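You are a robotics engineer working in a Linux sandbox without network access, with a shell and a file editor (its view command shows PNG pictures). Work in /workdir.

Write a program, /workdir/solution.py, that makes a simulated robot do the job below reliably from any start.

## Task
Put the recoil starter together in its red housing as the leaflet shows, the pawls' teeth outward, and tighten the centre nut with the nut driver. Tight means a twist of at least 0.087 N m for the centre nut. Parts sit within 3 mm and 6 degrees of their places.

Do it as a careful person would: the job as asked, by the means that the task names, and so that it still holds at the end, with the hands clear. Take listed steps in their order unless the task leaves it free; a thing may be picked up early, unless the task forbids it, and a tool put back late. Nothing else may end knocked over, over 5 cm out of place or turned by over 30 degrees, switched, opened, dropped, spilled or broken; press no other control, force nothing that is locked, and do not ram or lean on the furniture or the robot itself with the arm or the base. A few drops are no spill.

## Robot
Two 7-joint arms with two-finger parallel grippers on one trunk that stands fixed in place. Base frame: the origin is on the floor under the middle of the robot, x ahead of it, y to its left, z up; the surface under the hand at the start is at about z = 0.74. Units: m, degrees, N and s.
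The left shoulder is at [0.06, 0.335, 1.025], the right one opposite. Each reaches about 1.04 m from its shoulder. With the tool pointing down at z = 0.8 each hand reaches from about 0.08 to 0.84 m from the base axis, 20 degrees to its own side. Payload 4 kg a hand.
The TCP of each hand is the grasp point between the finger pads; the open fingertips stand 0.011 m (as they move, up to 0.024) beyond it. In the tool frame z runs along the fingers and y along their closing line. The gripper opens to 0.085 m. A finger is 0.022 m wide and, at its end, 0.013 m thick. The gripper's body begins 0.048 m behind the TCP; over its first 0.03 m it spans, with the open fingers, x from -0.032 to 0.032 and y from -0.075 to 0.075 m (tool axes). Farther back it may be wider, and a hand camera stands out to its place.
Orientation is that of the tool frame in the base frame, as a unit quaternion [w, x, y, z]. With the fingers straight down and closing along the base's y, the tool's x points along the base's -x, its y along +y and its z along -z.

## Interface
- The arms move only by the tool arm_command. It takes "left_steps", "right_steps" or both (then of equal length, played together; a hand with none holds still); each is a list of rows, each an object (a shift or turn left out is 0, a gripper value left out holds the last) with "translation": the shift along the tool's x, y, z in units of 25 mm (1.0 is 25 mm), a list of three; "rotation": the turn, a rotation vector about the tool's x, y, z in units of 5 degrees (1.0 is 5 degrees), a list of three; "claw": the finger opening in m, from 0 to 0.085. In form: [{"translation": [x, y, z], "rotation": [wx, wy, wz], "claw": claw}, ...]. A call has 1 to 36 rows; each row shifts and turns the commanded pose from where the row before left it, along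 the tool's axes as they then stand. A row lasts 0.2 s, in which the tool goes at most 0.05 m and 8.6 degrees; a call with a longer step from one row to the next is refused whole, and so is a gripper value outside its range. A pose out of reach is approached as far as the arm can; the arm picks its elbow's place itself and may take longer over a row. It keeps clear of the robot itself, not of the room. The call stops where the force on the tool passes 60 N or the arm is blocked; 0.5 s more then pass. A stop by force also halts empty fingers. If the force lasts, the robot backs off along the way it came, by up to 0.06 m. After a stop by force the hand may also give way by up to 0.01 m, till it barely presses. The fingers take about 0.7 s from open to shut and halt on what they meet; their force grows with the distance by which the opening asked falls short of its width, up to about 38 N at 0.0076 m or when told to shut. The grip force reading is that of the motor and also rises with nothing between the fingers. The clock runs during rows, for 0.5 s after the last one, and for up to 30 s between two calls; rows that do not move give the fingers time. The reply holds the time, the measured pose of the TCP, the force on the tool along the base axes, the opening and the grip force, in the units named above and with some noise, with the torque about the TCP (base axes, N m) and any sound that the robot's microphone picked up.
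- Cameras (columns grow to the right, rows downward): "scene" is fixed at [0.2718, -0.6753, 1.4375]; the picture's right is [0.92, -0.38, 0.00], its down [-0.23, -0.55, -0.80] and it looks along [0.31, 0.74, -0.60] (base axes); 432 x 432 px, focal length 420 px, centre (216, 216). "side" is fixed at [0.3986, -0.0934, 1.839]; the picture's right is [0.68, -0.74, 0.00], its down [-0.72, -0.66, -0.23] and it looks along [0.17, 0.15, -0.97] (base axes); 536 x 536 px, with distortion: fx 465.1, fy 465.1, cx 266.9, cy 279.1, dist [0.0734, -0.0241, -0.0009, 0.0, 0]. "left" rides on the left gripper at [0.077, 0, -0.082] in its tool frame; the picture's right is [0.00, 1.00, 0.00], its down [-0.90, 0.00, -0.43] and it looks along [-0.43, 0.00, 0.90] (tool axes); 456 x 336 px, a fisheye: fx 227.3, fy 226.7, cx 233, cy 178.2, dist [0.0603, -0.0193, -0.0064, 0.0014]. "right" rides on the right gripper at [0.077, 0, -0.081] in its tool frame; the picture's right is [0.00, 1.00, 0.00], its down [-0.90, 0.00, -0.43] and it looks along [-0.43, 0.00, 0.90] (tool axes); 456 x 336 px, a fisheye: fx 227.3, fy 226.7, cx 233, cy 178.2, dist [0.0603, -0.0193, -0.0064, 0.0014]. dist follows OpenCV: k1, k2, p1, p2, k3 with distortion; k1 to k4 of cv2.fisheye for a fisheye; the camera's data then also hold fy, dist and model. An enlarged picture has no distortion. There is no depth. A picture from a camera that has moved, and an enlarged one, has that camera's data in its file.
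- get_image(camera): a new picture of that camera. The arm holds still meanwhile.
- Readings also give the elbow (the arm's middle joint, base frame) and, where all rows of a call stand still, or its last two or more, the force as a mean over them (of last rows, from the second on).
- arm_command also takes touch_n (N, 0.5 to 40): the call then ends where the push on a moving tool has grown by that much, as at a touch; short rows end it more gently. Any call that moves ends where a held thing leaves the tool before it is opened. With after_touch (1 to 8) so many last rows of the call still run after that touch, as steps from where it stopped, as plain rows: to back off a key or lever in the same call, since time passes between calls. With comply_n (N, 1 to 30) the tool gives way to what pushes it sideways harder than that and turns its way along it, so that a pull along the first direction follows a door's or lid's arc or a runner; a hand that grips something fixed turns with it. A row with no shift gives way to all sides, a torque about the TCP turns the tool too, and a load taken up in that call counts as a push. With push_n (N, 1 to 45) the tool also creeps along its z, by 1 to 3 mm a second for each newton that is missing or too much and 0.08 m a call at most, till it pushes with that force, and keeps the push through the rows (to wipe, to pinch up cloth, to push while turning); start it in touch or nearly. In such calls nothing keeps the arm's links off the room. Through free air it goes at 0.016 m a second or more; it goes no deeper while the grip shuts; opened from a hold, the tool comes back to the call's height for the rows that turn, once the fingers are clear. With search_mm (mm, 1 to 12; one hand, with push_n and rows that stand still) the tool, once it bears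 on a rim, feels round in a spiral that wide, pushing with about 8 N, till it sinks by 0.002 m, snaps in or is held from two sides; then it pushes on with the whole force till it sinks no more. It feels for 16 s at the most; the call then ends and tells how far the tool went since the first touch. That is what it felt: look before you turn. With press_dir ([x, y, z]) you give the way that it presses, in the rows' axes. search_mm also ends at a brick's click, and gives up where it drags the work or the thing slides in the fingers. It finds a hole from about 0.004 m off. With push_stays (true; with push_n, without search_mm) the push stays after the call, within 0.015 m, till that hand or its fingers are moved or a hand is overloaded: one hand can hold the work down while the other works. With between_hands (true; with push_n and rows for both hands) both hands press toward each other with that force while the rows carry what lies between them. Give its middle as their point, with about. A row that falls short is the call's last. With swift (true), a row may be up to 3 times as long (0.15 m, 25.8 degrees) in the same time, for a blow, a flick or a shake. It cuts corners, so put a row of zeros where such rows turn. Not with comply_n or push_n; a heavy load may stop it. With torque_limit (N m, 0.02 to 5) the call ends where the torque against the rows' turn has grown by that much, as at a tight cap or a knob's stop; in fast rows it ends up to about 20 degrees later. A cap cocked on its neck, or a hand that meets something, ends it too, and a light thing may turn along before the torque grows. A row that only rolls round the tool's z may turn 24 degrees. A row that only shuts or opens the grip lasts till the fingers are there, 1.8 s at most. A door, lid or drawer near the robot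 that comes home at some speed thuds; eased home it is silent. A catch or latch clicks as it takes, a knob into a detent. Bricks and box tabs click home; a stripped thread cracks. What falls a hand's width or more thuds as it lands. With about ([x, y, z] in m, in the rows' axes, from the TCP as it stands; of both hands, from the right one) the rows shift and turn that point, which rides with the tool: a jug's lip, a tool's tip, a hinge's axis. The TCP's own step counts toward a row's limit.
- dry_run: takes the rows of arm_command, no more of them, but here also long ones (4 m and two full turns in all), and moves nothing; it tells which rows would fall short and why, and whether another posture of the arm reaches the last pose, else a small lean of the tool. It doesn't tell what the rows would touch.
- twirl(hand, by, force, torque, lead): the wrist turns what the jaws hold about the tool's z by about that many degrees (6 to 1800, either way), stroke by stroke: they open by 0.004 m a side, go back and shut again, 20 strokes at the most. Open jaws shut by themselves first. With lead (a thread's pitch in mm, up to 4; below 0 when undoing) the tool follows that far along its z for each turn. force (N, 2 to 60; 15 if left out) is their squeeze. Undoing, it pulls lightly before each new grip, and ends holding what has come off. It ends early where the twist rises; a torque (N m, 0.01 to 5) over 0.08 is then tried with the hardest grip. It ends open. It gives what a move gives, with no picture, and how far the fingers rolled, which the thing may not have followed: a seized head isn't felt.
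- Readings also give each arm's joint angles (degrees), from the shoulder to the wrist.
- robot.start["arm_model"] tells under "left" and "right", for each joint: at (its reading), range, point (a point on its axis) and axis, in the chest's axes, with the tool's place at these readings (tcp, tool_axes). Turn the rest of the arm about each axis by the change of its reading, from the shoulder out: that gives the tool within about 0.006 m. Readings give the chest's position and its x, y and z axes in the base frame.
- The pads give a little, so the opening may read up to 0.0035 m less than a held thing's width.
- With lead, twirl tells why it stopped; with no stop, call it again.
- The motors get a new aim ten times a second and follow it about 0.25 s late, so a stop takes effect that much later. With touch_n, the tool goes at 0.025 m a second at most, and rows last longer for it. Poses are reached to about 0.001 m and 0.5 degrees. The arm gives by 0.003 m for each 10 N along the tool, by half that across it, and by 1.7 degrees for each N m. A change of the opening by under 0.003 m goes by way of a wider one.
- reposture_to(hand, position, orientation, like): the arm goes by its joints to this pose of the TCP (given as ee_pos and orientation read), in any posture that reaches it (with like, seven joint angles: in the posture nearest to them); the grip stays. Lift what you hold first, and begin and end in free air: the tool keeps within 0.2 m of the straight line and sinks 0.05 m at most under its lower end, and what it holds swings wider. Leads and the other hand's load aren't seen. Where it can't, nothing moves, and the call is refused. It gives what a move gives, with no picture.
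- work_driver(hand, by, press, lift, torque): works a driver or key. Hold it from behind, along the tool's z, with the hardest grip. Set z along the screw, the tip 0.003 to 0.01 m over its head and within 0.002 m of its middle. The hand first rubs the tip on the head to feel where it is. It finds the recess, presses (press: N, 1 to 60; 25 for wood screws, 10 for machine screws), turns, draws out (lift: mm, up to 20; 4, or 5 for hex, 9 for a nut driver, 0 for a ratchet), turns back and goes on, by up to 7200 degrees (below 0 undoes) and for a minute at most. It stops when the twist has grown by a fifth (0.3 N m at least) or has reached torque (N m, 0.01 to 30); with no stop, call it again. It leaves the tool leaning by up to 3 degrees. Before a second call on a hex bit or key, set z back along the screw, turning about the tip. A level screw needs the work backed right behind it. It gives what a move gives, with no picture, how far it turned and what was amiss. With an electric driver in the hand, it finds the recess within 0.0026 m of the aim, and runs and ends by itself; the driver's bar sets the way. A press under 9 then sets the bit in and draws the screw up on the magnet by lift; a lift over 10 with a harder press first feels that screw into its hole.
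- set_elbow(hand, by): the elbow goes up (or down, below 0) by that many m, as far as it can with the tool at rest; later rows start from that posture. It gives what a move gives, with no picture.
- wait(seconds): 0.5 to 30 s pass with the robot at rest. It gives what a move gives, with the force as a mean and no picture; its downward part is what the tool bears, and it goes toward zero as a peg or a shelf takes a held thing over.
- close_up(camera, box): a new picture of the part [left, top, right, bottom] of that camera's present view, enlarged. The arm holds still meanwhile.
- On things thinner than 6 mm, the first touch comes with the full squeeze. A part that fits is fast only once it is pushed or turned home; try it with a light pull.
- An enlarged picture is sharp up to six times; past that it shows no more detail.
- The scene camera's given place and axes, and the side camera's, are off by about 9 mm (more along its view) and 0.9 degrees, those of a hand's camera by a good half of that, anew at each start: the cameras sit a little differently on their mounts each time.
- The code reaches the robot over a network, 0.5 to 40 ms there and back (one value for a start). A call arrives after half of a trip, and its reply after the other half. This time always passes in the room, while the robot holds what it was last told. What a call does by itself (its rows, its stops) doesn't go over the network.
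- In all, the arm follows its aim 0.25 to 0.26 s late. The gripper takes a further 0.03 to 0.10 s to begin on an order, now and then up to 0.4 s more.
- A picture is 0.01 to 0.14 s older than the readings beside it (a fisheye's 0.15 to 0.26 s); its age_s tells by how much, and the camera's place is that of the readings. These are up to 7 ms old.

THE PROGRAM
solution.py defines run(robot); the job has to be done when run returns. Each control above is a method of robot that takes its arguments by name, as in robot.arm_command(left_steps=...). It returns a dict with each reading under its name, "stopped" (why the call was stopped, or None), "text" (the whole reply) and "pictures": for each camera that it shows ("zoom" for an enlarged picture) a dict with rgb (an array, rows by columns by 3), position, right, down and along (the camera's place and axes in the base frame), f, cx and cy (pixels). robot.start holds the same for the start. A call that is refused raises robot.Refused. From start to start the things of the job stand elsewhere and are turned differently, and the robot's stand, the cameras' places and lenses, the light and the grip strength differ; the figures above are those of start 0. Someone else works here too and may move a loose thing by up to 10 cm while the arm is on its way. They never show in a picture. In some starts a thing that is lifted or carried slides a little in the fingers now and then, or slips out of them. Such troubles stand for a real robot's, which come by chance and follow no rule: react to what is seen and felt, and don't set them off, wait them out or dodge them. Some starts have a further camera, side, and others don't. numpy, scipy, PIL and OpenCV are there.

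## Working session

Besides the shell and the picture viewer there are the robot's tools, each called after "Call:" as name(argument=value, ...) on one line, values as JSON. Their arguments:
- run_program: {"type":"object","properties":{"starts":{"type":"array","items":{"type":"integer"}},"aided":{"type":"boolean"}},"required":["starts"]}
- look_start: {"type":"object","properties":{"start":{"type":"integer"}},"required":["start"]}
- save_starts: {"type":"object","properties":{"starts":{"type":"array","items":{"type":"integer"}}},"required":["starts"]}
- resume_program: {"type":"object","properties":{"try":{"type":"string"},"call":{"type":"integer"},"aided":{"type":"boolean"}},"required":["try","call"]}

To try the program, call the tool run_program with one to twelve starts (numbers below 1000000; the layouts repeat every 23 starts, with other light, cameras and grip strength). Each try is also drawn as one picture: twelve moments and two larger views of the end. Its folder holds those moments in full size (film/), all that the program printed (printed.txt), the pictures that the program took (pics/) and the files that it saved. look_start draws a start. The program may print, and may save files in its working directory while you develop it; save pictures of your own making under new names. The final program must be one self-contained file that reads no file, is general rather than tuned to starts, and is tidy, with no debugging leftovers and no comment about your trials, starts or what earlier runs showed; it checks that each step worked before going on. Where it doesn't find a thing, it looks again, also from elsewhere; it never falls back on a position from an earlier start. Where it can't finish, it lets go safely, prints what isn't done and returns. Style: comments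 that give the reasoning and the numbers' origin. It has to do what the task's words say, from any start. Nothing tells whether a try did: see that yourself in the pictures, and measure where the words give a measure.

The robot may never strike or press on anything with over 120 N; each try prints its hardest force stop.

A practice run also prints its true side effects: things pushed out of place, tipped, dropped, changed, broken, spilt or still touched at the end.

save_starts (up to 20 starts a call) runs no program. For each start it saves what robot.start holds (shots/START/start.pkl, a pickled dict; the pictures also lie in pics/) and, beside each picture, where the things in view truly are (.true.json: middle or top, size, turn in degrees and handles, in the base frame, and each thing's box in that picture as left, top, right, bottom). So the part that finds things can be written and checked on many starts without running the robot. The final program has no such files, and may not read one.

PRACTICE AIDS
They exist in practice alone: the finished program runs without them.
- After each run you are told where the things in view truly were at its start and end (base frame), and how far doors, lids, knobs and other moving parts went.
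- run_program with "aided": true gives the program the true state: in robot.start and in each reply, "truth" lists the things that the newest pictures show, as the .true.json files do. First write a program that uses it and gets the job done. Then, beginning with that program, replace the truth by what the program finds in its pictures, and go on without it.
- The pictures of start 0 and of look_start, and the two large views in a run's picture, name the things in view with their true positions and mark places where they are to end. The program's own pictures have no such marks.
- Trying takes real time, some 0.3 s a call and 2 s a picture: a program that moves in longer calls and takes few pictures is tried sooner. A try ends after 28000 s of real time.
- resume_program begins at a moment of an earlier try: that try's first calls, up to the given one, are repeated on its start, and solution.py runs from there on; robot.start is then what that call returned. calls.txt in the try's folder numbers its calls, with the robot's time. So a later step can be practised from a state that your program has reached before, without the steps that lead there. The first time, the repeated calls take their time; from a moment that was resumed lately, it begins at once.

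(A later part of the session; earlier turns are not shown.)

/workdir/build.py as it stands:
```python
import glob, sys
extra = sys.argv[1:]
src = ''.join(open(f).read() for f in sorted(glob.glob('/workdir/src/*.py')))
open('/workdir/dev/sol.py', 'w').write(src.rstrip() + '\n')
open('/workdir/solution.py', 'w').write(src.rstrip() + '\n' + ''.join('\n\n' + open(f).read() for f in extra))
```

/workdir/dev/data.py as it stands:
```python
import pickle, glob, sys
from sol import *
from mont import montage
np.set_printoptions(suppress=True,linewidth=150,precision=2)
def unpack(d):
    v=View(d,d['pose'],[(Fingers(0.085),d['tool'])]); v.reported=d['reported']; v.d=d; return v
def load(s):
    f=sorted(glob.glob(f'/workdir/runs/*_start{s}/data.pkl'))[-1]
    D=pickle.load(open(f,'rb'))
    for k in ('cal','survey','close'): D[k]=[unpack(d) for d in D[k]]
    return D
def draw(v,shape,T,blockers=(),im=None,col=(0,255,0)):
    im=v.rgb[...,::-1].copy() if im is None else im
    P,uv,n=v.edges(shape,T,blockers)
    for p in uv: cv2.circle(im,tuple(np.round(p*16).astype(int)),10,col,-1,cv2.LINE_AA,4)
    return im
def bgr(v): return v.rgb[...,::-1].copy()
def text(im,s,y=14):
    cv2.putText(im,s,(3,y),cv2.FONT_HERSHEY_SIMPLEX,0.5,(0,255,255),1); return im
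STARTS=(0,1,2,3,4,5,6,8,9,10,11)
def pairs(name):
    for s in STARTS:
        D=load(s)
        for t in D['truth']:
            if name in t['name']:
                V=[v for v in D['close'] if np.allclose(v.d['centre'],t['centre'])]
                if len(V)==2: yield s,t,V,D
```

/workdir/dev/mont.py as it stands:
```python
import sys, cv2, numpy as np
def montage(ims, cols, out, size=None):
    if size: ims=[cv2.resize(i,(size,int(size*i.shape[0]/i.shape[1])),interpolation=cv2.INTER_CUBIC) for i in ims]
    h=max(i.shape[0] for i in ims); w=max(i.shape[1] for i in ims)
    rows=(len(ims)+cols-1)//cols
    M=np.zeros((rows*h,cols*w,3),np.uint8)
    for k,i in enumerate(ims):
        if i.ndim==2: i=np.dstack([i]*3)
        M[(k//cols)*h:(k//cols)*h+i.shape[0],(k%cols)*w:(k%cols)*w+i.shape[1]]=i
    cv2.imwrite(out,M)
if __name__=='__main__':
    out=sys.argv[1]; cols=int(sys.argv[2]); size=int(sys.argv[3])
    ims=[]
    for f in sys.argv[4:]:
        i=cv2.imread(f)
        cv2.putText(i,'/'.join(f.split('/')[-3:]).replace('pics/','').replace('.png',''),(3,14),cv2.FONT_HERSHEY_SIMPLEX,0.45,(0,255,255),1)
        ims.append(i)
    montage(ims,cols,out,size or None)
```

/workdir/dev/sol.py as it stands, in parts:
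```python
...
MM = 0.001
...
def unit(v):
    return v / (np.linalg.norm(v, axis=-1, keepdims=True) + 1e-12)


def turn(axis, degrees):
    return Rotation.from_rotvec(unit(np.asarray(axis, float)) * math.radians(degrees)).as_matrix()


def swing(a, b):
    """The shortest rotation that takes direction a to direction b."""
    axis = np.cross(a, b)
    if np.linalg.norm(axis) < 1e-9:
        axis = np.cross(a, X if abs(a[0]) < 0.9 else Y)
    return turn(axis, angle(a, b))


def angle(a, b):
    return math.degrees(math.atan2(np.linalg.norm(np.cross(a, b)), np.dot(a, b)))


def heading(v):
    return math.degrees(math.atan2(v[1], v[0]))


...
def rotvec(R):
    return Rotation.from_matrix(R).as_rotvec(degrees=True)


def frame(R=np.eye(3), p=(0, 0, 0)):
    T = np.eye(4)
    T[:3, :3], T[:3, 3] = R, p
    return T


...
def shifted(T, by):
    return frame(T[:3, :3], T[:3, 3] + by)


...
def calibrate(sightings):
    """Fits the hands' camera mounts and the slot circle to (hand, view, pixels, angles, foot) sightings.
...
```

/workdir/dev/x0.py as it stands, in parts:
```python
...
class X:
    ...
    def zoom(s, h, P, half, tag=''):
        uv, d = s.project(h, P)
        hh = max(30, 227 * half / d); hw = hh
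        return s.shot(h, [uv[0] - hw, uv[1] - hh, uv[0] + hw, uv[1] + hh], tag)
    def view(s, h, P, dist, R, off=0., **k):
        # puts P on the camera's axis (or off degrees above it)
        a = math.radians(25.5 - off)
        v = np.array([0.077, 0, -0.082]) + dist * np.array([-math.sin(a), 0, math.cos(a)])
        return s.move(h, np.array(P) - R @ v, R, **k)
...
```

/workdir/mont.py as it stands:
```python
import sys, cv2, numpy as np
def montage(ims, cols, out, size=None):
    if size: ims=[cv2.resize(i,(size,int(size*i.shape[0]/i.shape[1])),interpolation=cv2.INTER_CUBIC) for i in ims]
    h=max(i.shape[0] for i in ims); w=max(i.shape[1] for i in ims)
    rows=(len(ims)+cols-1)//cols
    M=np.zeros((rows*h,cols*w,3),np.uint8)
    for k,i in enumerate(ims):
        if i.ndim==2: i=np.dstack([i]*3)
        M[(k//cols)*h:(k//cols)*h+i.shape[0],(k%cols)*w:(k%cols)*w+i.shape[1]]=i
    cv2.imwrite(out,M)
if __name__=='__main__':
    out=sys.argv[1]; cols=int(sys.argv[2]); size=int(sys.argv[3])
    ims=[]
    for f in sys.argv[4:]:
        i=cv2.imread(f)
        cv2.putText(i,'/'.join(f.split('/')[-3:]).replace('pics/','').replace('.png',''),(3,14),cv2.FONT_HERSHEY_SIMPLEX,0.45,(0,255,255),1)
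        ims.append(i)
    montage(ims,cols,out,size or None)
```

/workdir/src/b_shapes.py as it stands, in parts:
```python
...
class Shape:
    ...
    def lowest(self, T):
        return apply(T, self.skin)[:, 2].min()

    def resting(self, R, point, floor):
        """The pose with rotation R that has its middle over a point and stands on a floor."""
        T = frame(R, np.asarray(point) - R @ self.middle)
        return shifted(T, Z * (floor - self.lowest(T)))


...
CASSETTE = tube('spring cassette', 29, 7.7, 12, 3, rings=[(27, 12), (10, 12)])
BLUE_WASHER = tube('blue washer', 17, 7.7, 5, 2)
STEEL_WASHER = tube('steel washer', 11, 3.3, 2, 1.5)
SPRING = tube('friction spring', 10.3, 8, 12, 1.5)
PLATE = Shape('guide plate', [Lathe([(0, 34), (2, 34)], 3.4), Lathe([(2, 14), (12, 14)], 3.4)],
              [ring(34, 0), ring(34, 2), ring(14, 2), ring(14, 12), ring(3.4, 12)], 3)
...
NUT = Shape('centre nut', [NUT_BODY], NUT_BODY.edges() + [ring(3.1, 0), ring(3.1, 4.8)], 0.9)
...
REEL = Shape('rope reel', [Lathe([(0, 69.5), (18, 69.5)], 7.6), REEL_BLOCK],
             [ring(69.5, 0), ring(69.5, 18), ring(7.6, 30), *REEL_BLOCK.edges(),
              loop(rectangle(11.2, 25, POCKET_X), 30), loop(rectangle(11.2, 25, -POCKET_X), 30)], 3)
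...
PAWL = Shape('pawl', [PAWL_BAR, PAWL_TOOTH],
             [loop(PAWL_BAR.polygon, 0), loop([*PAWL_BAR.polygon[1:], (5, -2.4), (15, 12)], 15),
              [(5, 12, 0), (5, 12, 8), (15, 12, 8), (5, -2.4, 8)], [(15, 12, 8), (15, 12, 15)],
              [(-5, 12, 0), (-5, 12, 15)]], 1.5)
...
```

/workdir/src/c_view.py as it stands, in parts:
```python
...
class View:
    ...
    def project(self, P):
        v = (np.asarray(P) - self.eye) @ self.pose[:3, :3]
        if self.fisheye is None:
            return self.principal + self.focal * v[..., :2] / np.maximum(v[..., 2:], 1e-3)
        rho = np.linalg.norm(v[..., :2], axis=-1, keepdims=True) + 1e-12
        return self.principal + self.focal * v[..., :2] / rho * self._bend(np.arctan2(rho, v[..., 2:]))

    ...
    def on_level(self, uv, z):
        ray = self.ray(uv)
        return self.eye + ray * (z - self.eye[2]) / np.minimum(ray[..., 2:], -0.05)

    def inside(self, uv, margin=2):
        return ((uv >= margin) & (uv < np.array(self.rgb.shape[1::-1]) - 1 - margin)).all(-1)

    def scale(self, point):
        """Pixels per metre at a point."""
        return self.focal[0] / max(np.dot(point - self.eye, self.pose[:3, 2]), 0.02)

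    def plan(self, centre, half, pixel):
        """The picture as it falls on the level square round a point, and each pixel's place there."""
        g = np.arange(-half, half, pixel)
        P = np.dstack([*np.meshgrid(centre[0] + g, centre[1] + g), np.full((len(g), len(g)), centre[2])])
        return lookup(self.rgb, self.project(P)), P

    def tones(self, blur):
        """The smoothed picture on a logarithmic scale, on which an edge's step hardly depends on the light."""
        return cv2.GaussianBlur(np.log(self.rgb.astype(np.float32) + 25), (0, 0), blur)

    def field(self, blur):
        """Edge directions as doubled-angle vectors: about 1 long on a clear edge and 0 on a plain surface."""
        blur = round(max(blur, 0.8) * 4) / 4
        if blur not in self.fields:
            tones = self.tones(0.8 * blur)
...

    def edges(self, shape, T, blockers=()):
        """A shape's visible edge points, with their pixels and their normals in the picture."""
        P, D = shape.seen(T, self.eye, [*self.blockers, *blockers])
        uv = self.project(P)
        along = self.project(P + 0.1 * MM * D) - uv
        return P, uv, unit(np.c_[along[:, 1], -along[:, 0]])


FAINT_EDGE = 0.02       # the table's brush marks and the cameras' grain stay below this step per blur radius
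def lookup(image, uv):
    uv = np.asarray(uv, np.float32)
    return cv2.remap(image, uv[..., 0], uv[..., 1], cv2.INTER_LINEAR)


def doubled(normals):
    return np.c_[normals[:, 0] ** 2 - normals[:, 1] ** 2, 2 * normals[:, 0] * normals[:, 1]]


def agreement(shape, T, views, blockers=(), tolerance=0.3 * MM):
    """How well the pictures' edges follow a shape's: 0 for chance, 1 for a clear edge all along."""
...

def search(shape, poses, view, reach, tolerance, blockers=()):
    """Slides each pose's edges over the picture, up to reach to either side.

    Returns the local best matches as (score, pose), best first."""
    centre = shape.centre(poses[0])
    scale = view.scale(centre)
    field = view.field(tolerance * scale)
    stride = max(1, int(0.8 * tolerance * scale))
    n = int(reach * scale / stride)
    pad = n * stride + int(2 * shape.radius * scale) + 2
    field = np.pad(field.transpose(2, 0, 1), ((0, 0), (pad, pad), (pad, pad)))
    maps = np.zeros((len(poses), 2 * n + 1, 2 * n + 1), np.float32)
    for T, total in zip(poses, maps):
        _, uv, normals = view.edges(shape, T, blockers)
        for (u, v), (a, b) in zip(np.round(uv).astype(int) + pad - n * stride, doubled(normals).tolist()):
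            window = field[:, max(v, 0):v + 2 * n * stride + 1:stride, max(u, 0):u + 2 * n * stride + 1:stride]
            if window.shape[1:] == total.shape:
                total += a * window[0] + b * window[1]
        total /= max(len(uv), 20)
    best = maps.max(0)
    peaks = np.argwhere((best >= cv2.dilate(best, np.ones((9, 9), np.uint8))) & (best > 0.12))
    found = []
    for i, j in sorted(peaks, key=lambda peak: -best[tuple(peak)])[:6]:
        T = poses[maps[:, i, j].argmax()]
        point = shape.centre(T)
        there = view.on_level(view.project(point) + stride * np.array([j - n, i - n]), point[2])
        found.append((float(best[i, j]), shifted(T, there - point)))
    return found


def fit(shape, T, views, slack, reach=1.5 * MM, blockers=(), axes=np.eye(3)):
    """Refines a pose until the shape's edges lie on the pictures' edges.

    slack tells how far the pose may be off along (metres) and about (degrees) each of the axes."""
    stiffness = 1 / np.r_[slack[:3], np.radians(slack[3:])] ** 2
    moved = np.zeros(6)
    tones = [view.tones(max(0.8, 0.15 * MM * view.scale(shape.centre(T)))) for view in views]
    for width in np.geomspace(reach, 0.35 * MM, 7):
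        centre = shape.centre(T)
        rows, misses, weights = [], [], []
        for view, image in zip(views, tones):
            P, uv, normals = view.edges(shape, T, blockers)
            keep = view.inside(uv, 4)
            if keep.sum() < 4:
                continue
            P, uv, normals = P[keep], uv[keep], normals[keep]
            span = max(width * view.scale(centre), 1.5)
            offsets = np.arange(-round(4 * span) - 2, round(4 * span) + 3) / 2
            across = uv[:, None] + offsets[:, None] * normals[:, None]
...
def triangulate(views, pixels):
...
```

View /workdir/v/a.png

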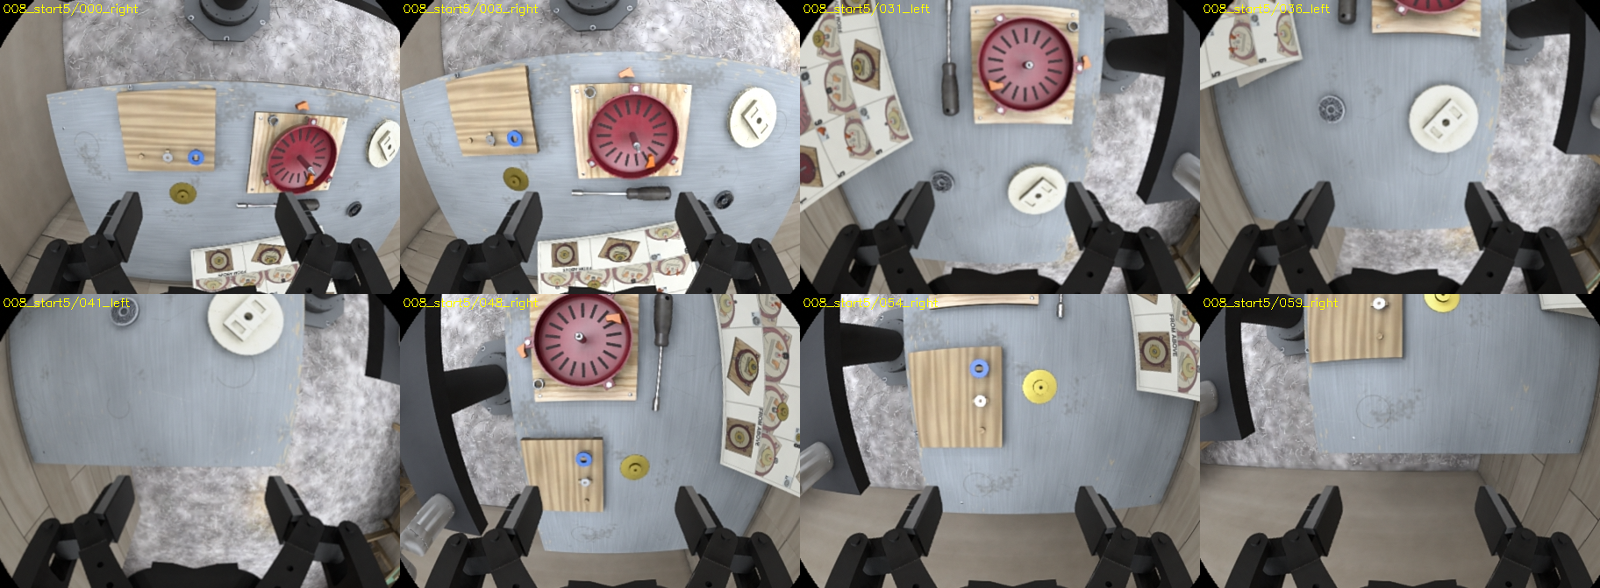

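```bash
cd /workdir
python3 - <<'EOF'
import re
s=open('src/c_view.py').read()
a=s.index('    def plan(self'); b=s.index('    def edges(self')
s=s[:a]+'''    def plan(self, centre, half, pixel):
        """The picture as it falls on the level square round a point, and each pixel's place there."""
        g = np.arange(-half, half, pixel)
        P = np.dstack([*np.meshgrid(centre[0] + g, centre[1] + g), np.full((len(g), len(g)), centre[2])])
        smooth = cv2.GaussianBlur(self.rgb, (0, 0), 0.4 * pixel * self.scale(centre))
        return lookup(smooth, self.project(P)), P

    def field(self, blur):
        blur = round(max(blur, 0.8) * 4) / 4
        if blur not in self.fields:
            self.fields[blur] = edge_field(self.rgb, blur)
        return self.fields[blur]

'''+s[b:]
s=s.replace('''def doubled(normals):''','''def tones(rgb, blur):
    """The smoothed picture on a logarithmic scale, on which an edge's step hardly depends on the light."""
    return cv2.GaussianBlur(np.log(rgb.astype(np.float32) + 25), (0, 0), blur)


def edge_field(rgb, blur):
    """Edge directions as doubled-angle vectors: about 1 long on a clear edge and 0 on a plain surface."""
    smooth = tones(rgb, 0.8 * blur)
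    gx, gy = (cv2.Sobel(smooth, cv2.CV_32F, i, 1 - i, scale=blur / 8) for i in (1, 0))
    xx, xy, yy = (cv2.GaussianBlur((a * b).mean(2), (0, 0), 0.6 * blur) for a, b in ((gx, gx), (gx, gy), (gy, gy)))
    return np.dstack([xx - yy, 2 * xy]) / (xx + yy + FAINT_EDGE ** 2)[..., None]


def doubled(normals):''')
a=s.index('def search('); b=s.index('def fit(')
s=s[:a]+'''def search(shape, poses, view, reach, tolerance, blockers=()):
    """Slides the edges of each pose over the picture, level and up to reach to every side.

    The poses share their middle. Returns a map of the agreement for each pose, and the maps' shifts."""
    outlines = [view.edges(shape, T, blockers) for T in poses]
    centre = shape.centre(poses[0])
    height = np.median(np.concatenate([P[:, 2] for P, _, _ in outlines] + [centre[2:]]))
    centre = view.on_level(view.project(centre), height)
    pixel = tolerance / 1.5
    spots = [(view.on_level(uv, height) - centre)[:, :2] / pixel for _, uv, _ in outlines]
    size, n = int(np.abs(np.vstack(spots)).max(initial=0)) + 2, round(reach / pixel)
    image, places = view.plan(centre, (size + n + 0.25) * pixel, pixel)
    field = edge_field(image, 1.5) * view.inside(view.project(places), 2 + 3 * tolerance * view.scale(centre))[..., None]
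    maps = []
    for (_, uv, normals), spot in zip(outlines, spots):
        along = (view.on_level(uv + normals[:, ::-1] * (1, -1), height) - centre)[:, :2] / pixel - spot
        template = np.zeros((2 * size + 1, 2 * size + 1, 2), np.float32)
        u, v = np.round(spot + size).astype(int).T
        np.add.at(template, (v, u), -doubled(unit(along)) / max(len(uv), 20))
        maps.append(cv2.matchTemplate(field.astype(np.float32), template, cv2.TM_CCORR))
    return np.array(maps), places[size:-size, size:-size] - centre


'''+s[b:]
s=s.replace("tones = [view.tones(max(0.8, 0.15 * MM * view.scale(shape.centre(T)))) for view in views]","images = [tones(view.rgb, max(0.8, 0.15 * MM * view.scale(shape.centre(T)))) for view in views]").replace("zip(views, tones)","zip(views, images)")
open('src/c_view.py','w').write(s)
EOF
python3 build.py dev/collect.py; cd dev; cat > loc.py <<'EOF'
from data import *
import time
RESTS={PAWL:[(d,range(0,360,10)) for d in (-Z,Z,-X,Y,-Y,unit(np.array([.91,-.41,0])),unit(np.array([.62,0,-.78])))],
 NUT:[(-Z,range(0,60,12)),(Y,range(0,180,12))], SPRING:[(-Z,[0]),(Y,range(0,180,10))], REEL:[(-Z,range(0,180,3))]}
def locate(shape,V,guess,floor,reach=0.02):
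    C=[(k,shape.resting(turn(Z,yaw)@swing(d,-Z),guess,floor)) for k,(d,yaws) in enumerate(RESTS.get(shape,[(-Z,[0])])) for yaw in yaws]
    poses=[T for _,T in C]
    sc=np.zeros(len(C)); px=[]
    for v in V:
        maps,shifts=search(shape,poses,v,reach,0.7*MM)
        maps=maps.reshape(len(C),-1); sc+=maps.max(1)/len(V)
        px.append(v.project(np.array([shape.centre(T) for T in poses])+shifts.reshape(-1,3)[maps.argmax(1)]))
    out=[]
    for i in np.argsort(-sc)[:4]:
        T=poses[i]; T=shifted(T,triangulate(V,[p[i] for p in px])-shape.centre(T))
        T=fit(shape,T,V,[3*MM]*3+[4,4,10],1.5*MM)
        out.append((agreement(shape,T,V),sc[i],C[i][0],T))
    out.sort(key=lambda c:-c[0])
    return out,[(C[i][0],sc[i]) for i in np.argsort(-sc)]
NAMES={'pawl':PAWL,'nut':NUT,'friction':SPRING,'reel':REEL,'cassette':CASSETTE,'blue':BLUE_WASHER,'steel':STEEL_WASHER,'plate':PLATE}
if __name__=='__main__':
  for name in sys.argv[1:]:
    shape=NAMES[name]; ims=[];res=[]
    for s,t,V,D in pairs('centre nut' if name=='nut' else name):
        floor=min((.74,.752,.756,.764),key=lambda f:abs(f-t['foot_top_z'][0]))
        t0=time.time(); out,C=locate(shape,V,np.array(t['centre'])+[.004,-.005,0],floor)
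        a,s0,k,T=out[0]; d=RESTS.get(shape,[(-Z,)])[k][0]
        print(name,s,V[0].d['side'][0],t['tilt'],t['yaw'],'->',k,round(heading(T[:3,0])),'tilt',round(angle(T[:3,:3]@d,-Z),1),(shape.centre(T)-t['centre'])[:2]*1000,'z',round((shape.lowest(T)-floor)*1000,1),'agr %.2f %.2f'%(a,s0),'other',['%d %.2f'%c for c in C if c[0]!=k][:1],round(time.time()-t0,1))
        r=int(shape.radius*V[0].scale(T[:3,3])*1.3); r=min(r,228)
        ims.append(cv2.resize(draw(V[0],shape,T)[228-r:228+r,228-r:228+r],(260,260)));res.append((s,t,k,T))
    montage(ims,6,f'../v/{name}.png'); pickle.dump(res,open(name+'.pkl','wb'))
EOF
python3 loc.py pawl nut friction
```

```text
pawl 0 r 0 -138.0 -> 0 -138 tilt 0.2 [ 0.63 -0.01] z -1.6 agr 0.88 0.69 other ['5 0.59'] 5.7
pawl 0 r 0 25.0 -> 0 25 tilt 0.5 [ 0.38 -0.48] z -0.8 agr 0.79 0.66 other ['1 0.50'] 5.8
pawl 1 r 0 -137.0 -> 0 -137 tilt 0.4 [0.29 0.66] z -0.3 agr 0.87 0.81 other ['1 0.54'] 6.3
pawl 1 l 0 -128.0 -> 0 -128 tilt 1.0 [-0.01  0.32] z -0.4 agr 0.88 0.58 other ['5 0.55'] 5.4
pawl 2 l 0 -125.0 -> 0 -125 tilt 1.3 [ 0.31 -0.15] z -0.8 agr 0.89 0.78 other ['6 0.64'] 6.3
pawl 2 r 0 -168.0 -> 0 -167 tilt 2.2 [0.1  0.29] z -0.6 agr 0.77 0.69 other ['6 0.55'] 6.6
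pawl 3 l 0 -80.0 -> 0 -80 tilt 1.7 [-0.6 -0.8] z 0.3 agr 0.86 0.83 other ['5 0.63'] 6.7
pawl 3 r 0 161.0 -> 0 162 tilt 2.4 [0.54 0.03] z -0.6 agr 0.83 0.59 other ['6 0.52'] 7.3
pawl 4 r 90 112.0 -> 5 115 tilt 0.6 [-0.21 -0.17] z -0.8 agr 0.74 0.60 other ['2 0.46'] 6.9
pawl 4 l 0 49.0 -> 0 49 tilt 0.8 [0.78 0.09] z -0.8 agr 0.82 0.81 other ['3 0.57'] 5.6
pawl 5 l 0 27.0 -> 0 27 tilt 1.2 [0.42 0.09] z 0.3 agr 0.88 0.83 other ['6 0.55'] 5.0
pawl 5 l 0 -79.0 -> 0 -79 tilt 0.6 [ 0.11 -0.06] z -0.0 agr 0.86 0.65 other ['5 0.70'] 4.9
pawl 6 l 0 29.0 -> 0 30 tilt 0.5 [-0.34 -0.26] z -0.1 agr 0.80 0.78 other ['3 0.55'] 5.1
pawl 6 r 0 129.0 -> 0 129 tilt 1.8 [ 0.15 -0.35] z -1.0 agr 0.75 0.57 other ['2 0.55'] 6.6
pawl 8 r 90 88.0 -> 2 87 tilt 1.0 [0.68 0.1 ] z -1.2 agr 0.68 0.66 other ['0 0.59'] 6.4
pawl 8 r 0 12.0 -> 0 12 tilt 0.4 [-0.57 -0.25] z 1.1 agr 0.85 0.56 other ['6 0.58'] 6.4
pawl 9 l 0 149.0 -> 0 149 tilt 1.5 [0.22 0.25] z -0.8 agr 0.84 0.75 other ['6 0.46'] 6.4
pawl 9 r 90 125.0 -> 3 125 tilt 1.3 [ 0.39 -0.38] z -0.4 agr 0.70 0.74 other ['5 0.53'] 5.6
pawl 10 l 0 136.0 -> 0 136 tilt 0.6 [-0.42 -0.39] z -0.3 agr 0.83 0.74 other ['6 0.53'] 5.7
pawl 10 r 0 -14.0 -> 0 -14 tilt 1.9 [ 0.12 -0.48] z -1.1 agr 0.88 0.73 other ['2 0.55'] 5.3
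pawl 11 r 180 -7.0 -> 1 -6 tilt 1.4 [-0.33  0.52] z -0.4 agr 0.80 0.69 other ['0 0.51'] 5.3
pawl 11 r 180 153.0 -> 1 152 tilt 0.9 [-0.35  0.03] z -0.1 agr 0.87 0.80 other ['0 0.54'] 5.9
nut 0 r 0 -126.0 -> 0 26 tilt 0.3 [ 0.38 -0.15] z -1.1 agr 0.76 0.57 other ['1 0.43'] 0.9
nut 1 l 0 137.0 -> 0 -12 tilt 2.0 [0.23 0.15] z -0.7 agr 0.71 0.60 other ['1 0.38'] 1.2
nut 2 r 0 160.0 -> 0 15 tilt 4.9 [-0.19  0.3 ] z -1.0 agr 0.71 0.63 other ['1 0.38'] 1.2
nut 3 r 0 -138.0 -> 0 13 tilt 1.7 [ 0.12 -0.37] z -0.0 agr 0.69 0.62 other ['1 0.40'] 1.1
nut 4 r 0 167.0 -> 0 19 tilt 2.6 [-0.58  0.08] z 0.9 agr 0.72 0.64 other ['1 0.36'] 1.3
nut 5 r 0 -105.0 -> 0 44 tilt 1.2 [-0.12  0.32] z -1.0 agr 0.74 0.56 other ['1 0.39'] 1.1
nut 6 r 0 1.0 -> 0 31 tilt 7.0 [ 0.66 -0.65] z -2.2 agr 0.65 0.65 other ['1 0.36'] 1.1
nut 8 r 0 34.0 -> 0 6 tilt 1.6 [ 0.52 -0.08] z -0.2 agr 0.70 0.67 other ['1 0.37'] 1.1
nut 9 r 0 100.0 -> 0 10 tilt 2.7 [ 0.02 -0.44] z -0.6 agr 0.74 0.61 other ['1 0.38'] 1.1
nut 10 r 90 -6.0 -> 1 -2 tilt 7.1 [-0.45  0.99] z 0.2 agr 0.52 0.45 other ['0 0.39'] 1.0
nut 11 r 0 162.0 -> 0 11 tilt 0.7 [-0.18  0.22] z 0.6 agr 0.72 0.62 other ['1 0.37'] 1.1
friction 0 r 0 -138.0 -> 0 1 tilt 2.2 [0.03 0.08] z -0.6 agr 0.84 0.79 other ['1 0.42'] 1.4
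friction 1 r 0 -16.0 -> 0 2 tilt 0.9 [ 0.03 -0.03] z -0.1 agr 0.90 0.88 other ['1 0.43'] 1.4
friction 2 r 0 -167.0 -> 0 0 tilt 0.6 [-0.1  0.3] z -0.0 agr 0.90 0.83 other ['1 0.44'] 1.4
friction 3 r 0 -161.0 -> 0 -4 tilt 1.3 [0.98 0.82] z 1.2 agr 0.72 0.87 other ['1 0.53'] 1.4
friction 4 r 6 -68.0 -> 0 1 tilt 6.0 [ 0.1 -0. ] z 0.8 agr 0.86 0.87 other ['1 0.45'] 1.3
friction 5 r 0 -108.0 -> 0 0 tilt 1.6 [ 0.35 -0.38] z 0.0 agr 0.90 0.87 other ['1 0.49'] 1.4
friction 6 r 90 -4.0 -> 1 -4 tilt 0.7 [-0.16 -0.22] z -0.7 agr 0.75 0.56 other ['0 0.39'] 1.3
friction 8 r 0 -4.0 -> 0 0 tilt 0.6 [0.25 0.03] z 0.5 agr 0.91 0.83 other ['1 0.44'] 1.3
friction 9 r 0 -146.0 -> 0 2 tilt 4.3 [-0.04  0.41] z -1.4 agr 0.69 0.74 other ['1 0.46'] 1.3
friction 10 r 0 164.0 -> 0 -2 tilt 1.7 [ 0.3  -0.19] z -0.9 agr 0.86 0.82 other ['1 0.47'] 1.3
friction 11 r 0 53.0 -> 0 0 tilt 1.2 [-0.21  0.22] z 0.5 agr 0.89 0.83 other ['1 0.50'] 1.4
```

```bash
cd /workdir/dev && cat > chk.py <<'EOF'
from data import *
import json
for s in (0,6):
    D=load(s); fs=sorted(glob.glob(f'../runs/008_start{s}/pics/*zoom.json')); V=D['cal']+D['survey']+D['close']
    print(len(fs),len(V))
    off={'left':[],'right':[]}
    for f,v in zip(fs,V):
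        j=json.load(open(f)); T=v.d['tool']
        off[v.d['side']].append(v.reported[:3,:3].T@(np.array(j['position'])-T[:3,3])*1000)
    for k in off: o=np.array(off[k]); print(k,o.mean(0),o.std(0),np.abs(o-o.mean(0)).max(0))
    print({k:(m[0][:3,3]*1000,rotvec(m[0][:3,:3])) for k,m in D['mounts'].items()}, j.get('age_s'))
EOF
python3 chk.py; python3 loc.py reel cassette blue steel plate | awk '{printf "%s %s %s ", $1,$2,$3; for(i=7;i<=NF-3;i++) printf "%s ",$i; print ""}'
```

```text
48 48
left [  -0.39  -34.44 -106.62] [0.2  0.37 0.2 ] [0.53 0.59 0.36]
right [  -0.1   -34.01 -106.76] [0.32 0.19 0.2 ] [0.72 0.47 0.44]
{'left': (array([  -4.22,  -35.18, -105.15]), array([-0.1 ,  0.01,  0.44])), 'right': (array([   3.41,  -37.35, -103.35]), array([0.06, 0.09, 0.19]))} 0.186
48 48
left [   0.16  -34.25 -106.54] [0.22 0.24 0.12] [0.43 0.42 0.27]
right [   0.21  -34.24 -106.8 ] [0.11 0.32 0.24] [0.26 0.56 0.56]
{'left': (array([  -1.86,  -36.25, -106.58]), array([-0.25, -0.26,  0.66])), 'right': (array([  -2.12,  -36.03, -110.74]), array([-0.08,  0.52,  0.38]))} 0.239
reel 0 l 0 129 tilt 0.2 [-0.16 -0.49] z -1.4 agr 0.79 0.84 
reel 1 l 0 123 tilt 0.4 [-0.46 0.18] z -1.4 agr 0.80 0.82 
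reel 2 l 0 73 tilt 0.6 [ 0.29 -0.57] z -2.4 agr 0.77 0.82 
reel 3 l 0 52 tilt 0.1 [-0.24 -0.46] z -1.3 agr 0.81 0.89 
reel 4 l 0 6 tilt 0.4 [-0.45 0.28] z -1.9 agr 0.79 0.76 
reel 5 l 0 49 tilt 0.3 [-0.07 -0.01] z -1.5 agr 0.83 0.88 
reel 6 l 0 151 tilt 0.5 [-0.12 -0.16] z -2.3 agr 0.80 0.76 
reel 8 l 0 101 tilt 0.1 [ 0.41 -0.28] z -0.8 agr 0.78 0.89 
reel 9 l 0 170 tilt 0.5 [-0.21 -0.46] z -2.3 agr 0.82 0.80 
reel 10 l 0 56 tilt 0.3 [-1.09 -0.29] z -1.7 agr 0.81 0.81 
reel 11 l 0 114 tilt 0.3 [ 0.03 -0.28] z -1.6 agr 0.81 0.83 
cassette 0 l 0 -1 tilt 1.0 [0.74 0.36] z -1.0 agr 0.83 0.91 
cassette 1 l 0 -1 tilt 1.0 [-0.29 0.52] z -0.5 agr 0.82 0.92 
cassette 2 l 0 -2 tilt 1.1 [ 0.04 -0.02] z -0.6 agr 0.83 0.92 
cassette 3 l 0 -4 tilt 0.9 [-0.74 -0.11] z 1.9 agr 0.80 0.91 
cassette 4 l 0 1 tilt 1.7 [ 0.35 -0.02] z -2.0 agr 0.83 0.94 
cassette 5 l 0 2 tilt 1.2 [1.74 0.35] z -4.1 agr 0.75 0.92 
cassette 6 l 0 2 tilt 3.1 [ 1.32 -0.06] z -5.0 agr 0.79 0.93 
cassette 8 l 0 1 tilt 0.7 [ 0.48 -0.47] z -0.9 agr 0.84 0.94 
cassette 9 l 0 -5 tilt 2.4 [0.43 0.39] z -3.5 agr 0.81 0.92 
cassette 10 l 0 0 tilt 1.2 [-0.32 0.32] z -0.8 agr 0.83 0.92 
cassette 11 l 0 -2 tilt 3.8 [-0.11 0.95] z -3.3 agr 0.80 0.94 
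blue 0 r 0 1 tilt 0.7 [-0.27 -0.38] z -0.3 agr 0.94 0.95 
blue 1 r 0 0 tilt 1.4 [-0.22 0.45] z 0.3 agr 0.93 0.95 
blue 2 r 0 0 tilt 2.2 [0.41 0.05] z -1.3 agr 0.91 0.95 
blue 3 r 0 0 tilt 0.8 [0.22 0.14] z -0.1 agr 0.94 0.95 
blue 4 r 0 1 tilt 1.6 [0.38 0.37] z -0.8 agr 0.93 0.95 
blue 5 r 0 0 tilt 0.3 [ 0.46 -0.31] z 0.1 agr 0.94 0.95 
blue 6 r 0 0 tilt 3.6 [-0.38 -0.45] z -1.2 agr 0.88 0.94 
blue 8 r 0 -2 tilt 3.2 [0.28 0.02] z -0.9 agr 0.89 0.95 
blue 9 r 0 -1 tilt 0.9 [ 0.34 -0.05] z -0.3 agr 0.93 0.95 
blue 10 r 0 0 tilt 0.4 [0.56 0.23] z -0.6 agr 0.93 0.95 
blue 11 r 0 0 tilt 0.8 [0.42 1.05] z -1.0 agr 0.94 0.94 
steel 0 r 0 0 tilt 4.1 [0.58 0.18] z -1.7 agr 0.91 0.91 
steel 1 r 0 1 tilt 5.9 [0.08 0.82] z -1.7 agr 0.89 0.91 
steel 2 r 0 0 tilt 6.0 [0.21 0.04] z -1.9 agr 0.90 0.91 
steel 3 r 0 0 tilt 4.8 [ 0.72 -0.58] z -2.0 agr 0.91 0.91 
steel 4 r 0 2 tilt 5.0 [0.85 0.16] z -2.5 agr 0.92 0.93 
steel 5 r 0 2 tilt 6.3 [ 0.6 -0.14] z -1.1 agr 0.91 0.91 
steel 6 r 0 0 tilt 5.5 [0.65 0.03] z -2.0 agr 0.90 0.93 
steel 8 r 0 1 tilt 4.9 [0.37 0.19] z -2.1 agr 0.90 0.93 
steel 9 r 0 1 tilt 7.2 [-0.88 -0.21] z 0.1 agr 0.92 0.92 
steel 10 r 0 1 tilt 4.9 [-0.08 0.14] z -1.4 agr 0.89 0.90 
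steel 11 r 0 1 tilt 6.2 [-0.2 -0.23] z -1.0 agr 0.92 0.93 
plate 0 r 0 6 tilt 0.1 [ 0.45 -0.02] z -0.6 agr 0.93 0.94 
plate 1 r 0 9 tilt 1.2 [0.38 0.25] z -0.7 agr 0.94 0.94 
plate 2 r 0 -7 tilt 0.6 [0.14 0.06] z -0.8 agr 0.94 0.94 
plate 3 r 0 -7 tilt 0.7 [0.26 0.25] z -0.1 agr 0.94 0.94 
plate 4 r 0 6 tilt 1.8 [ 0.7 -0.17] z -1.4 agr 0.88 0.87 
plate 5 r 0 0 tilt 1.0 [-0.19 0.03] z -0.4 agr 0.95 0.94 
plate 6 r 0 3 tilt 1.2 [-0.17 -0.08] z -0.6 agr 0.93 0.95 
plate 8 r 0 13 tilt 1.4 [0.25 0.8 ] z -2.6 agr 0.88 0.95 
plate 9 r 0 9 tilt 0.9 [-0.14 -0.64] z -0.6 agr 0.95 0.94 
plate 10 r 0 8 tilt 0.4 [0.16 0.06] z -0.4 agr 0.93 0.95 
plate 11 r 0 6 tilt 1.2 [0.04 0.22] z -1.3 agr 0.94 0.94 
```

```bash
cd /workdir/dev && cat > chk.py <<'EOF'
from data import *
import json
for s in (0,6):
    D=load(s); fs=sorted(glob.glob(f'../runs/008_start{s}/pics/*zoom.json')); V=D['cal']+D['survey']+D['close']
    rows=[]
    for f,v in zip(fs,V):
        j=json.load(open(f)); T=v.d['tool']
        if v.d['side']=='right':
            o=T[:3,:3].T@(np.array(j['position'])-T[:3,3])*1000
            A=T[:3,:3].T@v.reported[:3,:3]
            print(s,v.d.get('name','')[:8],o,rotvec(A)*1,np.round(T[:3,3],3))
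    break
EOF
python3 chk.py; cat cal1.py | head -40
```

```text
0  [ 76.79  -0.12 -81.51] [-19.9  -20.07  88.37] [0.55 0.04 0.92]
0  [ 76.51   0.26 -81.73] [-20.06 -19.99  88.38] [0.51 0.01 0.9 ]
0  [ 76.85   0.57 -81.8 ] [-19.93 -19.93  88.33] [0.56 0.05 0.91]
0  [ 76.45  -0.13 -81.87] [-19.95 -20.01  88.34] [0.54 0.08 0.95]
0  [ 76.56   0.12 -81.66] [-20.05 -19.95  88.33] [ 0.58 -0.03  1.06]
0  [ 76.56   0.12 -81.66] [-20.05 -19.96  88.32] [ 0.58 -0.03  1.06]
0  [ 76.56   0.12 -81.66] [-20.05 -19.96  88.32] [ 0.58 -0.03  1.06]
0  [ 76.59  -0.23 -81.31] [-20.12 -20.03  88.34] [ 0.59 -0.2   1.06]
0  [ 76.59  -0.23 -81.31] [-20.12 -20.03  88.34] [ 0.59 -0.2   1.06]
0  [ 76.59  -0.23 -81.31] [-20.13 -20.03  88.34] [ 0.59 -0.2   1.06]
0  [ 76.25   0.27 -81.93] [-20.02 -19.9   88.35] [ 0.59 -0.38  1.06]
0  [ 76.25   0.27 -81.93] [-20.02 -19.9   88.35] [ 0.59 -0.38  1.06]
0  [ 76.25   0.27 -81.93] [-20.02 -19.9   88.35] [ 0.59 -0.38  1.06]
0 guide pl [ 76.76  -0.3  -81.74] [-20.02 -20.03  88.32] [ 0.75 -0.23  0.89]
0 guide pl [ 76.87  -0.3  -81.59] [-19.92 -20.05  88.3 ] [ 0.74 -0.33  0.89]
0 steel wa [ 76.5   -0.38 -81.41] [-19.97 -20.01  88.39] [ 0.61 -0.2   0.91]
0 steel wa [ 76.73  -0.36 -81.68] [-19.94 -20.05  88.38] [ 0.59 -0.31  0.91]
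0 blue thr [ 76.57  -0.44 -81.45] [-20.01 -20.04  88.27] [ 0.61 -0.14  0.91]
0 blue thr [ 77.12  -0.14 -81.95] [-19.98 -20.07  88.31] [ 0.6  -0.25  0.91]
0 friction [ 76.97  -0.25 -82.  ] [-19.99 -20.03  88.29] [ 0.72 -0.1   0.89]
0 friction [ 76.61  -0.62 -81.5 ] [-19.96 -20.09  88.23] [ 0.73 -0.21  0.89]
0 centre n [ 76.87  -0.2  -81.7 ] [-19.95 -20.    88.3 ] [ 0.75 -0.08  0.89]
0 centre n [ 76.72  -0.12 -81.61] [-20.07 -20.04  88.39] [ 0.76 -0.19  0.89]
0 orange p [ 76.81  -0.27 -81.86] [-19.96 -20.11  88.32] [ 0.54 -0.04  0.89]
0 orange p [ 76.79  -0.56 -81.85] [-20.   -19.97  88.36] [ 0.56 -0.15  0.89]
0 orange p [ 76.87  -0.28 -81.67] [-20.01 -20.07  88.25] [0.45 0.01 0.9 ]
0 orange p [ 77.31   0.04 -81.75] [-19.96 -20.11  88.34] [ 0.48 -0.1   0.9 ]
0 leaflet [ 76.54  -0.15 -81.66] [-20.04 -19.95  88.37] [0.87 0.01 1.  ]
0 leaflet [ 76.68  -0.19 -81.87] [-19.97 -20.01  88.32] [ 0.88 -0.09  0.98]
0 nut driv [ 76.74  -0.41 -81.72] [-19.99 -20.01  88.32] [0.69 0.06 0.9 ]
0 nut driv [ 76.9   -0.33 -81.8 ] [-20.   -20.03  88.32] [ 0.73 -0.05  0.9 ]
from cal0 import *
L=pickle.load(open('../runs/005_start0/log.pkl','rb'))
for tag in ('h0','h1','h2'):
    V=[d for d in L if d['tag']==tag]
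    obs=[]
    for d in V:
        im=d['rgb'].astype(np.float32)
        red=cv2.GaussianBlur(im[...,0]-im[...,1],(0,0),0.7)
        m=(red<0.5*np.percentile(red,70)).astype(np.uint8)
        n,lab,st,ce=cv2.connectedComponentsWithStats(m,connectivity=4)
        uv=[]
        for i in range(1,n):
            if 50<st[i,4]<2900:
                ys,xs=np.nonzero(lab==i)
                if im[ys,xs].mean()>90: continue
                P=back(d,np.zeros(6),np.c_[xs,ys],0.756)[:,:2]
                w=np.sqrt(np.linalg.eigvalsh(np.cov(P.T))*12)
                if 0.003<w[0]<0.007 and 0.025<w[1]<0.031: uv.append(ce[i])
        uv=np.array(uv); P=back(d,np.zeros(6),uv,0.756)[:,:2]
        c=np.linalg.lstsq(np.c_[2*P,np.ones(len(P))],(P**2).sum(1),rcond=None)[0][:2]
        a=np.degrees(np.arctan2(*(P-c).T[::-1]))
        obs.append((d,uv,np.round((a-10)/20)*20+10))
    def f(x):
        r=[]
        for d,uv,a in obs:
            a=np.radians(a)+x[9]
            P=x[6:9]+x[10]*np.c_[np.cos(a),np.sin(a),0*a]
            r.append((proj(d,x[:6],P)-uv).ravel())
        return np.concatenate(r)
    s=least_squares(f,np.r_[np.zeros(6),0.55,0.055,0.756,0,0.055],x_scale=1e-3)
    np.set_printoptions(suppress=True,linewidth=150)
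    print(tag,np.round(s.x*1000,2),'rms',np.sqrt(np.mean(s.fun**2)))
    k=0
    for d,uv,a in obs:
        r=s.fun[k:k+2*len(uv)].reshape(-1,2); k+=2*len(uv); print('  ',len(uv),d['f'],r.mean(0).round(2),r.std(0).round(2), np.round(d['right_pose'][1].T@(d['position']-d['right_pose'][0]),4))
```

```bash
cd /workdir/dev && cat > chk.py <<'EOF'
from data import *
import json
class H:
    def __init__(s,m): s.mount=m
for s in STARTS:
    D=load(s); d=sorted(glob.glob(f'/workdir/runs/*_start{s}/data.pkl'))[-1][:-9]
    fs=sorted(glob.glob(d+'/pics/*zoom.json'))
    out=[]
    for mode in (0,1):
        hs={k:H(frame(p=np.array([0,-.0342,-.1066])) if mode==0 else np.eye(4)) for k in ('left','right')}
        S=[]
        for f,v in zip(fs,D['cal']):
            if mode: v.reported=frame(v.reported[:3,:3],json.load(open(f))['position'])
            S.append((hs[v.d['side']],v,v.d['uv'],v.d['angles'],D['H']))
        Hh,ph,miss=calibrate(S)
        out.append(f"{((Hh-[.005,0,.756])*1000+25)%50-25} {miss:.3f}")
    print(s,*out)
EOF
python3 chk.py
```

```text
0 [ 0.13 -0.26  0.  ] 0.158 [ 0.48 -0.47  0.06] 0.224
1 [0.02 0.03 0.13] 0.148 [-0.44 -0.24  0.69] 0.233
2 [ 0.03  0.03 -0.1 ] 0.121 [ 0.02 -0.52  0.25] 0.249
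3 [-0.15 -0.31  0.13] 0.163 [-0.06 -0.14  0.02] 0.233
4 [-0.1  -0.21  0.08] 0.120 [-0.33  0.11  0.06] 0.206
5 [0.31 0.05 0.14] 0.159 [1.02 0.55 0.05] 0.292
6 [ 0.06 -0.2  -0.23] 0.169 [ 0.13 -0.01  0.48] 0.152
8 [ 0.05 -0.17  0.42] 0.163 [0.31 0.09 0.04] 0.187
9 [-0.08 -0.27 -0.04] 0.148 [ 0.06 -0.66  0.22] 0.229
10 [-0.07 -0.22  0.42] 0.123 [-0.07 -0.64  0.66] 0.274
11 [0.03 0.23 0.  ] 0.130 [-0.06  0.85 -0.15] 0.214
```

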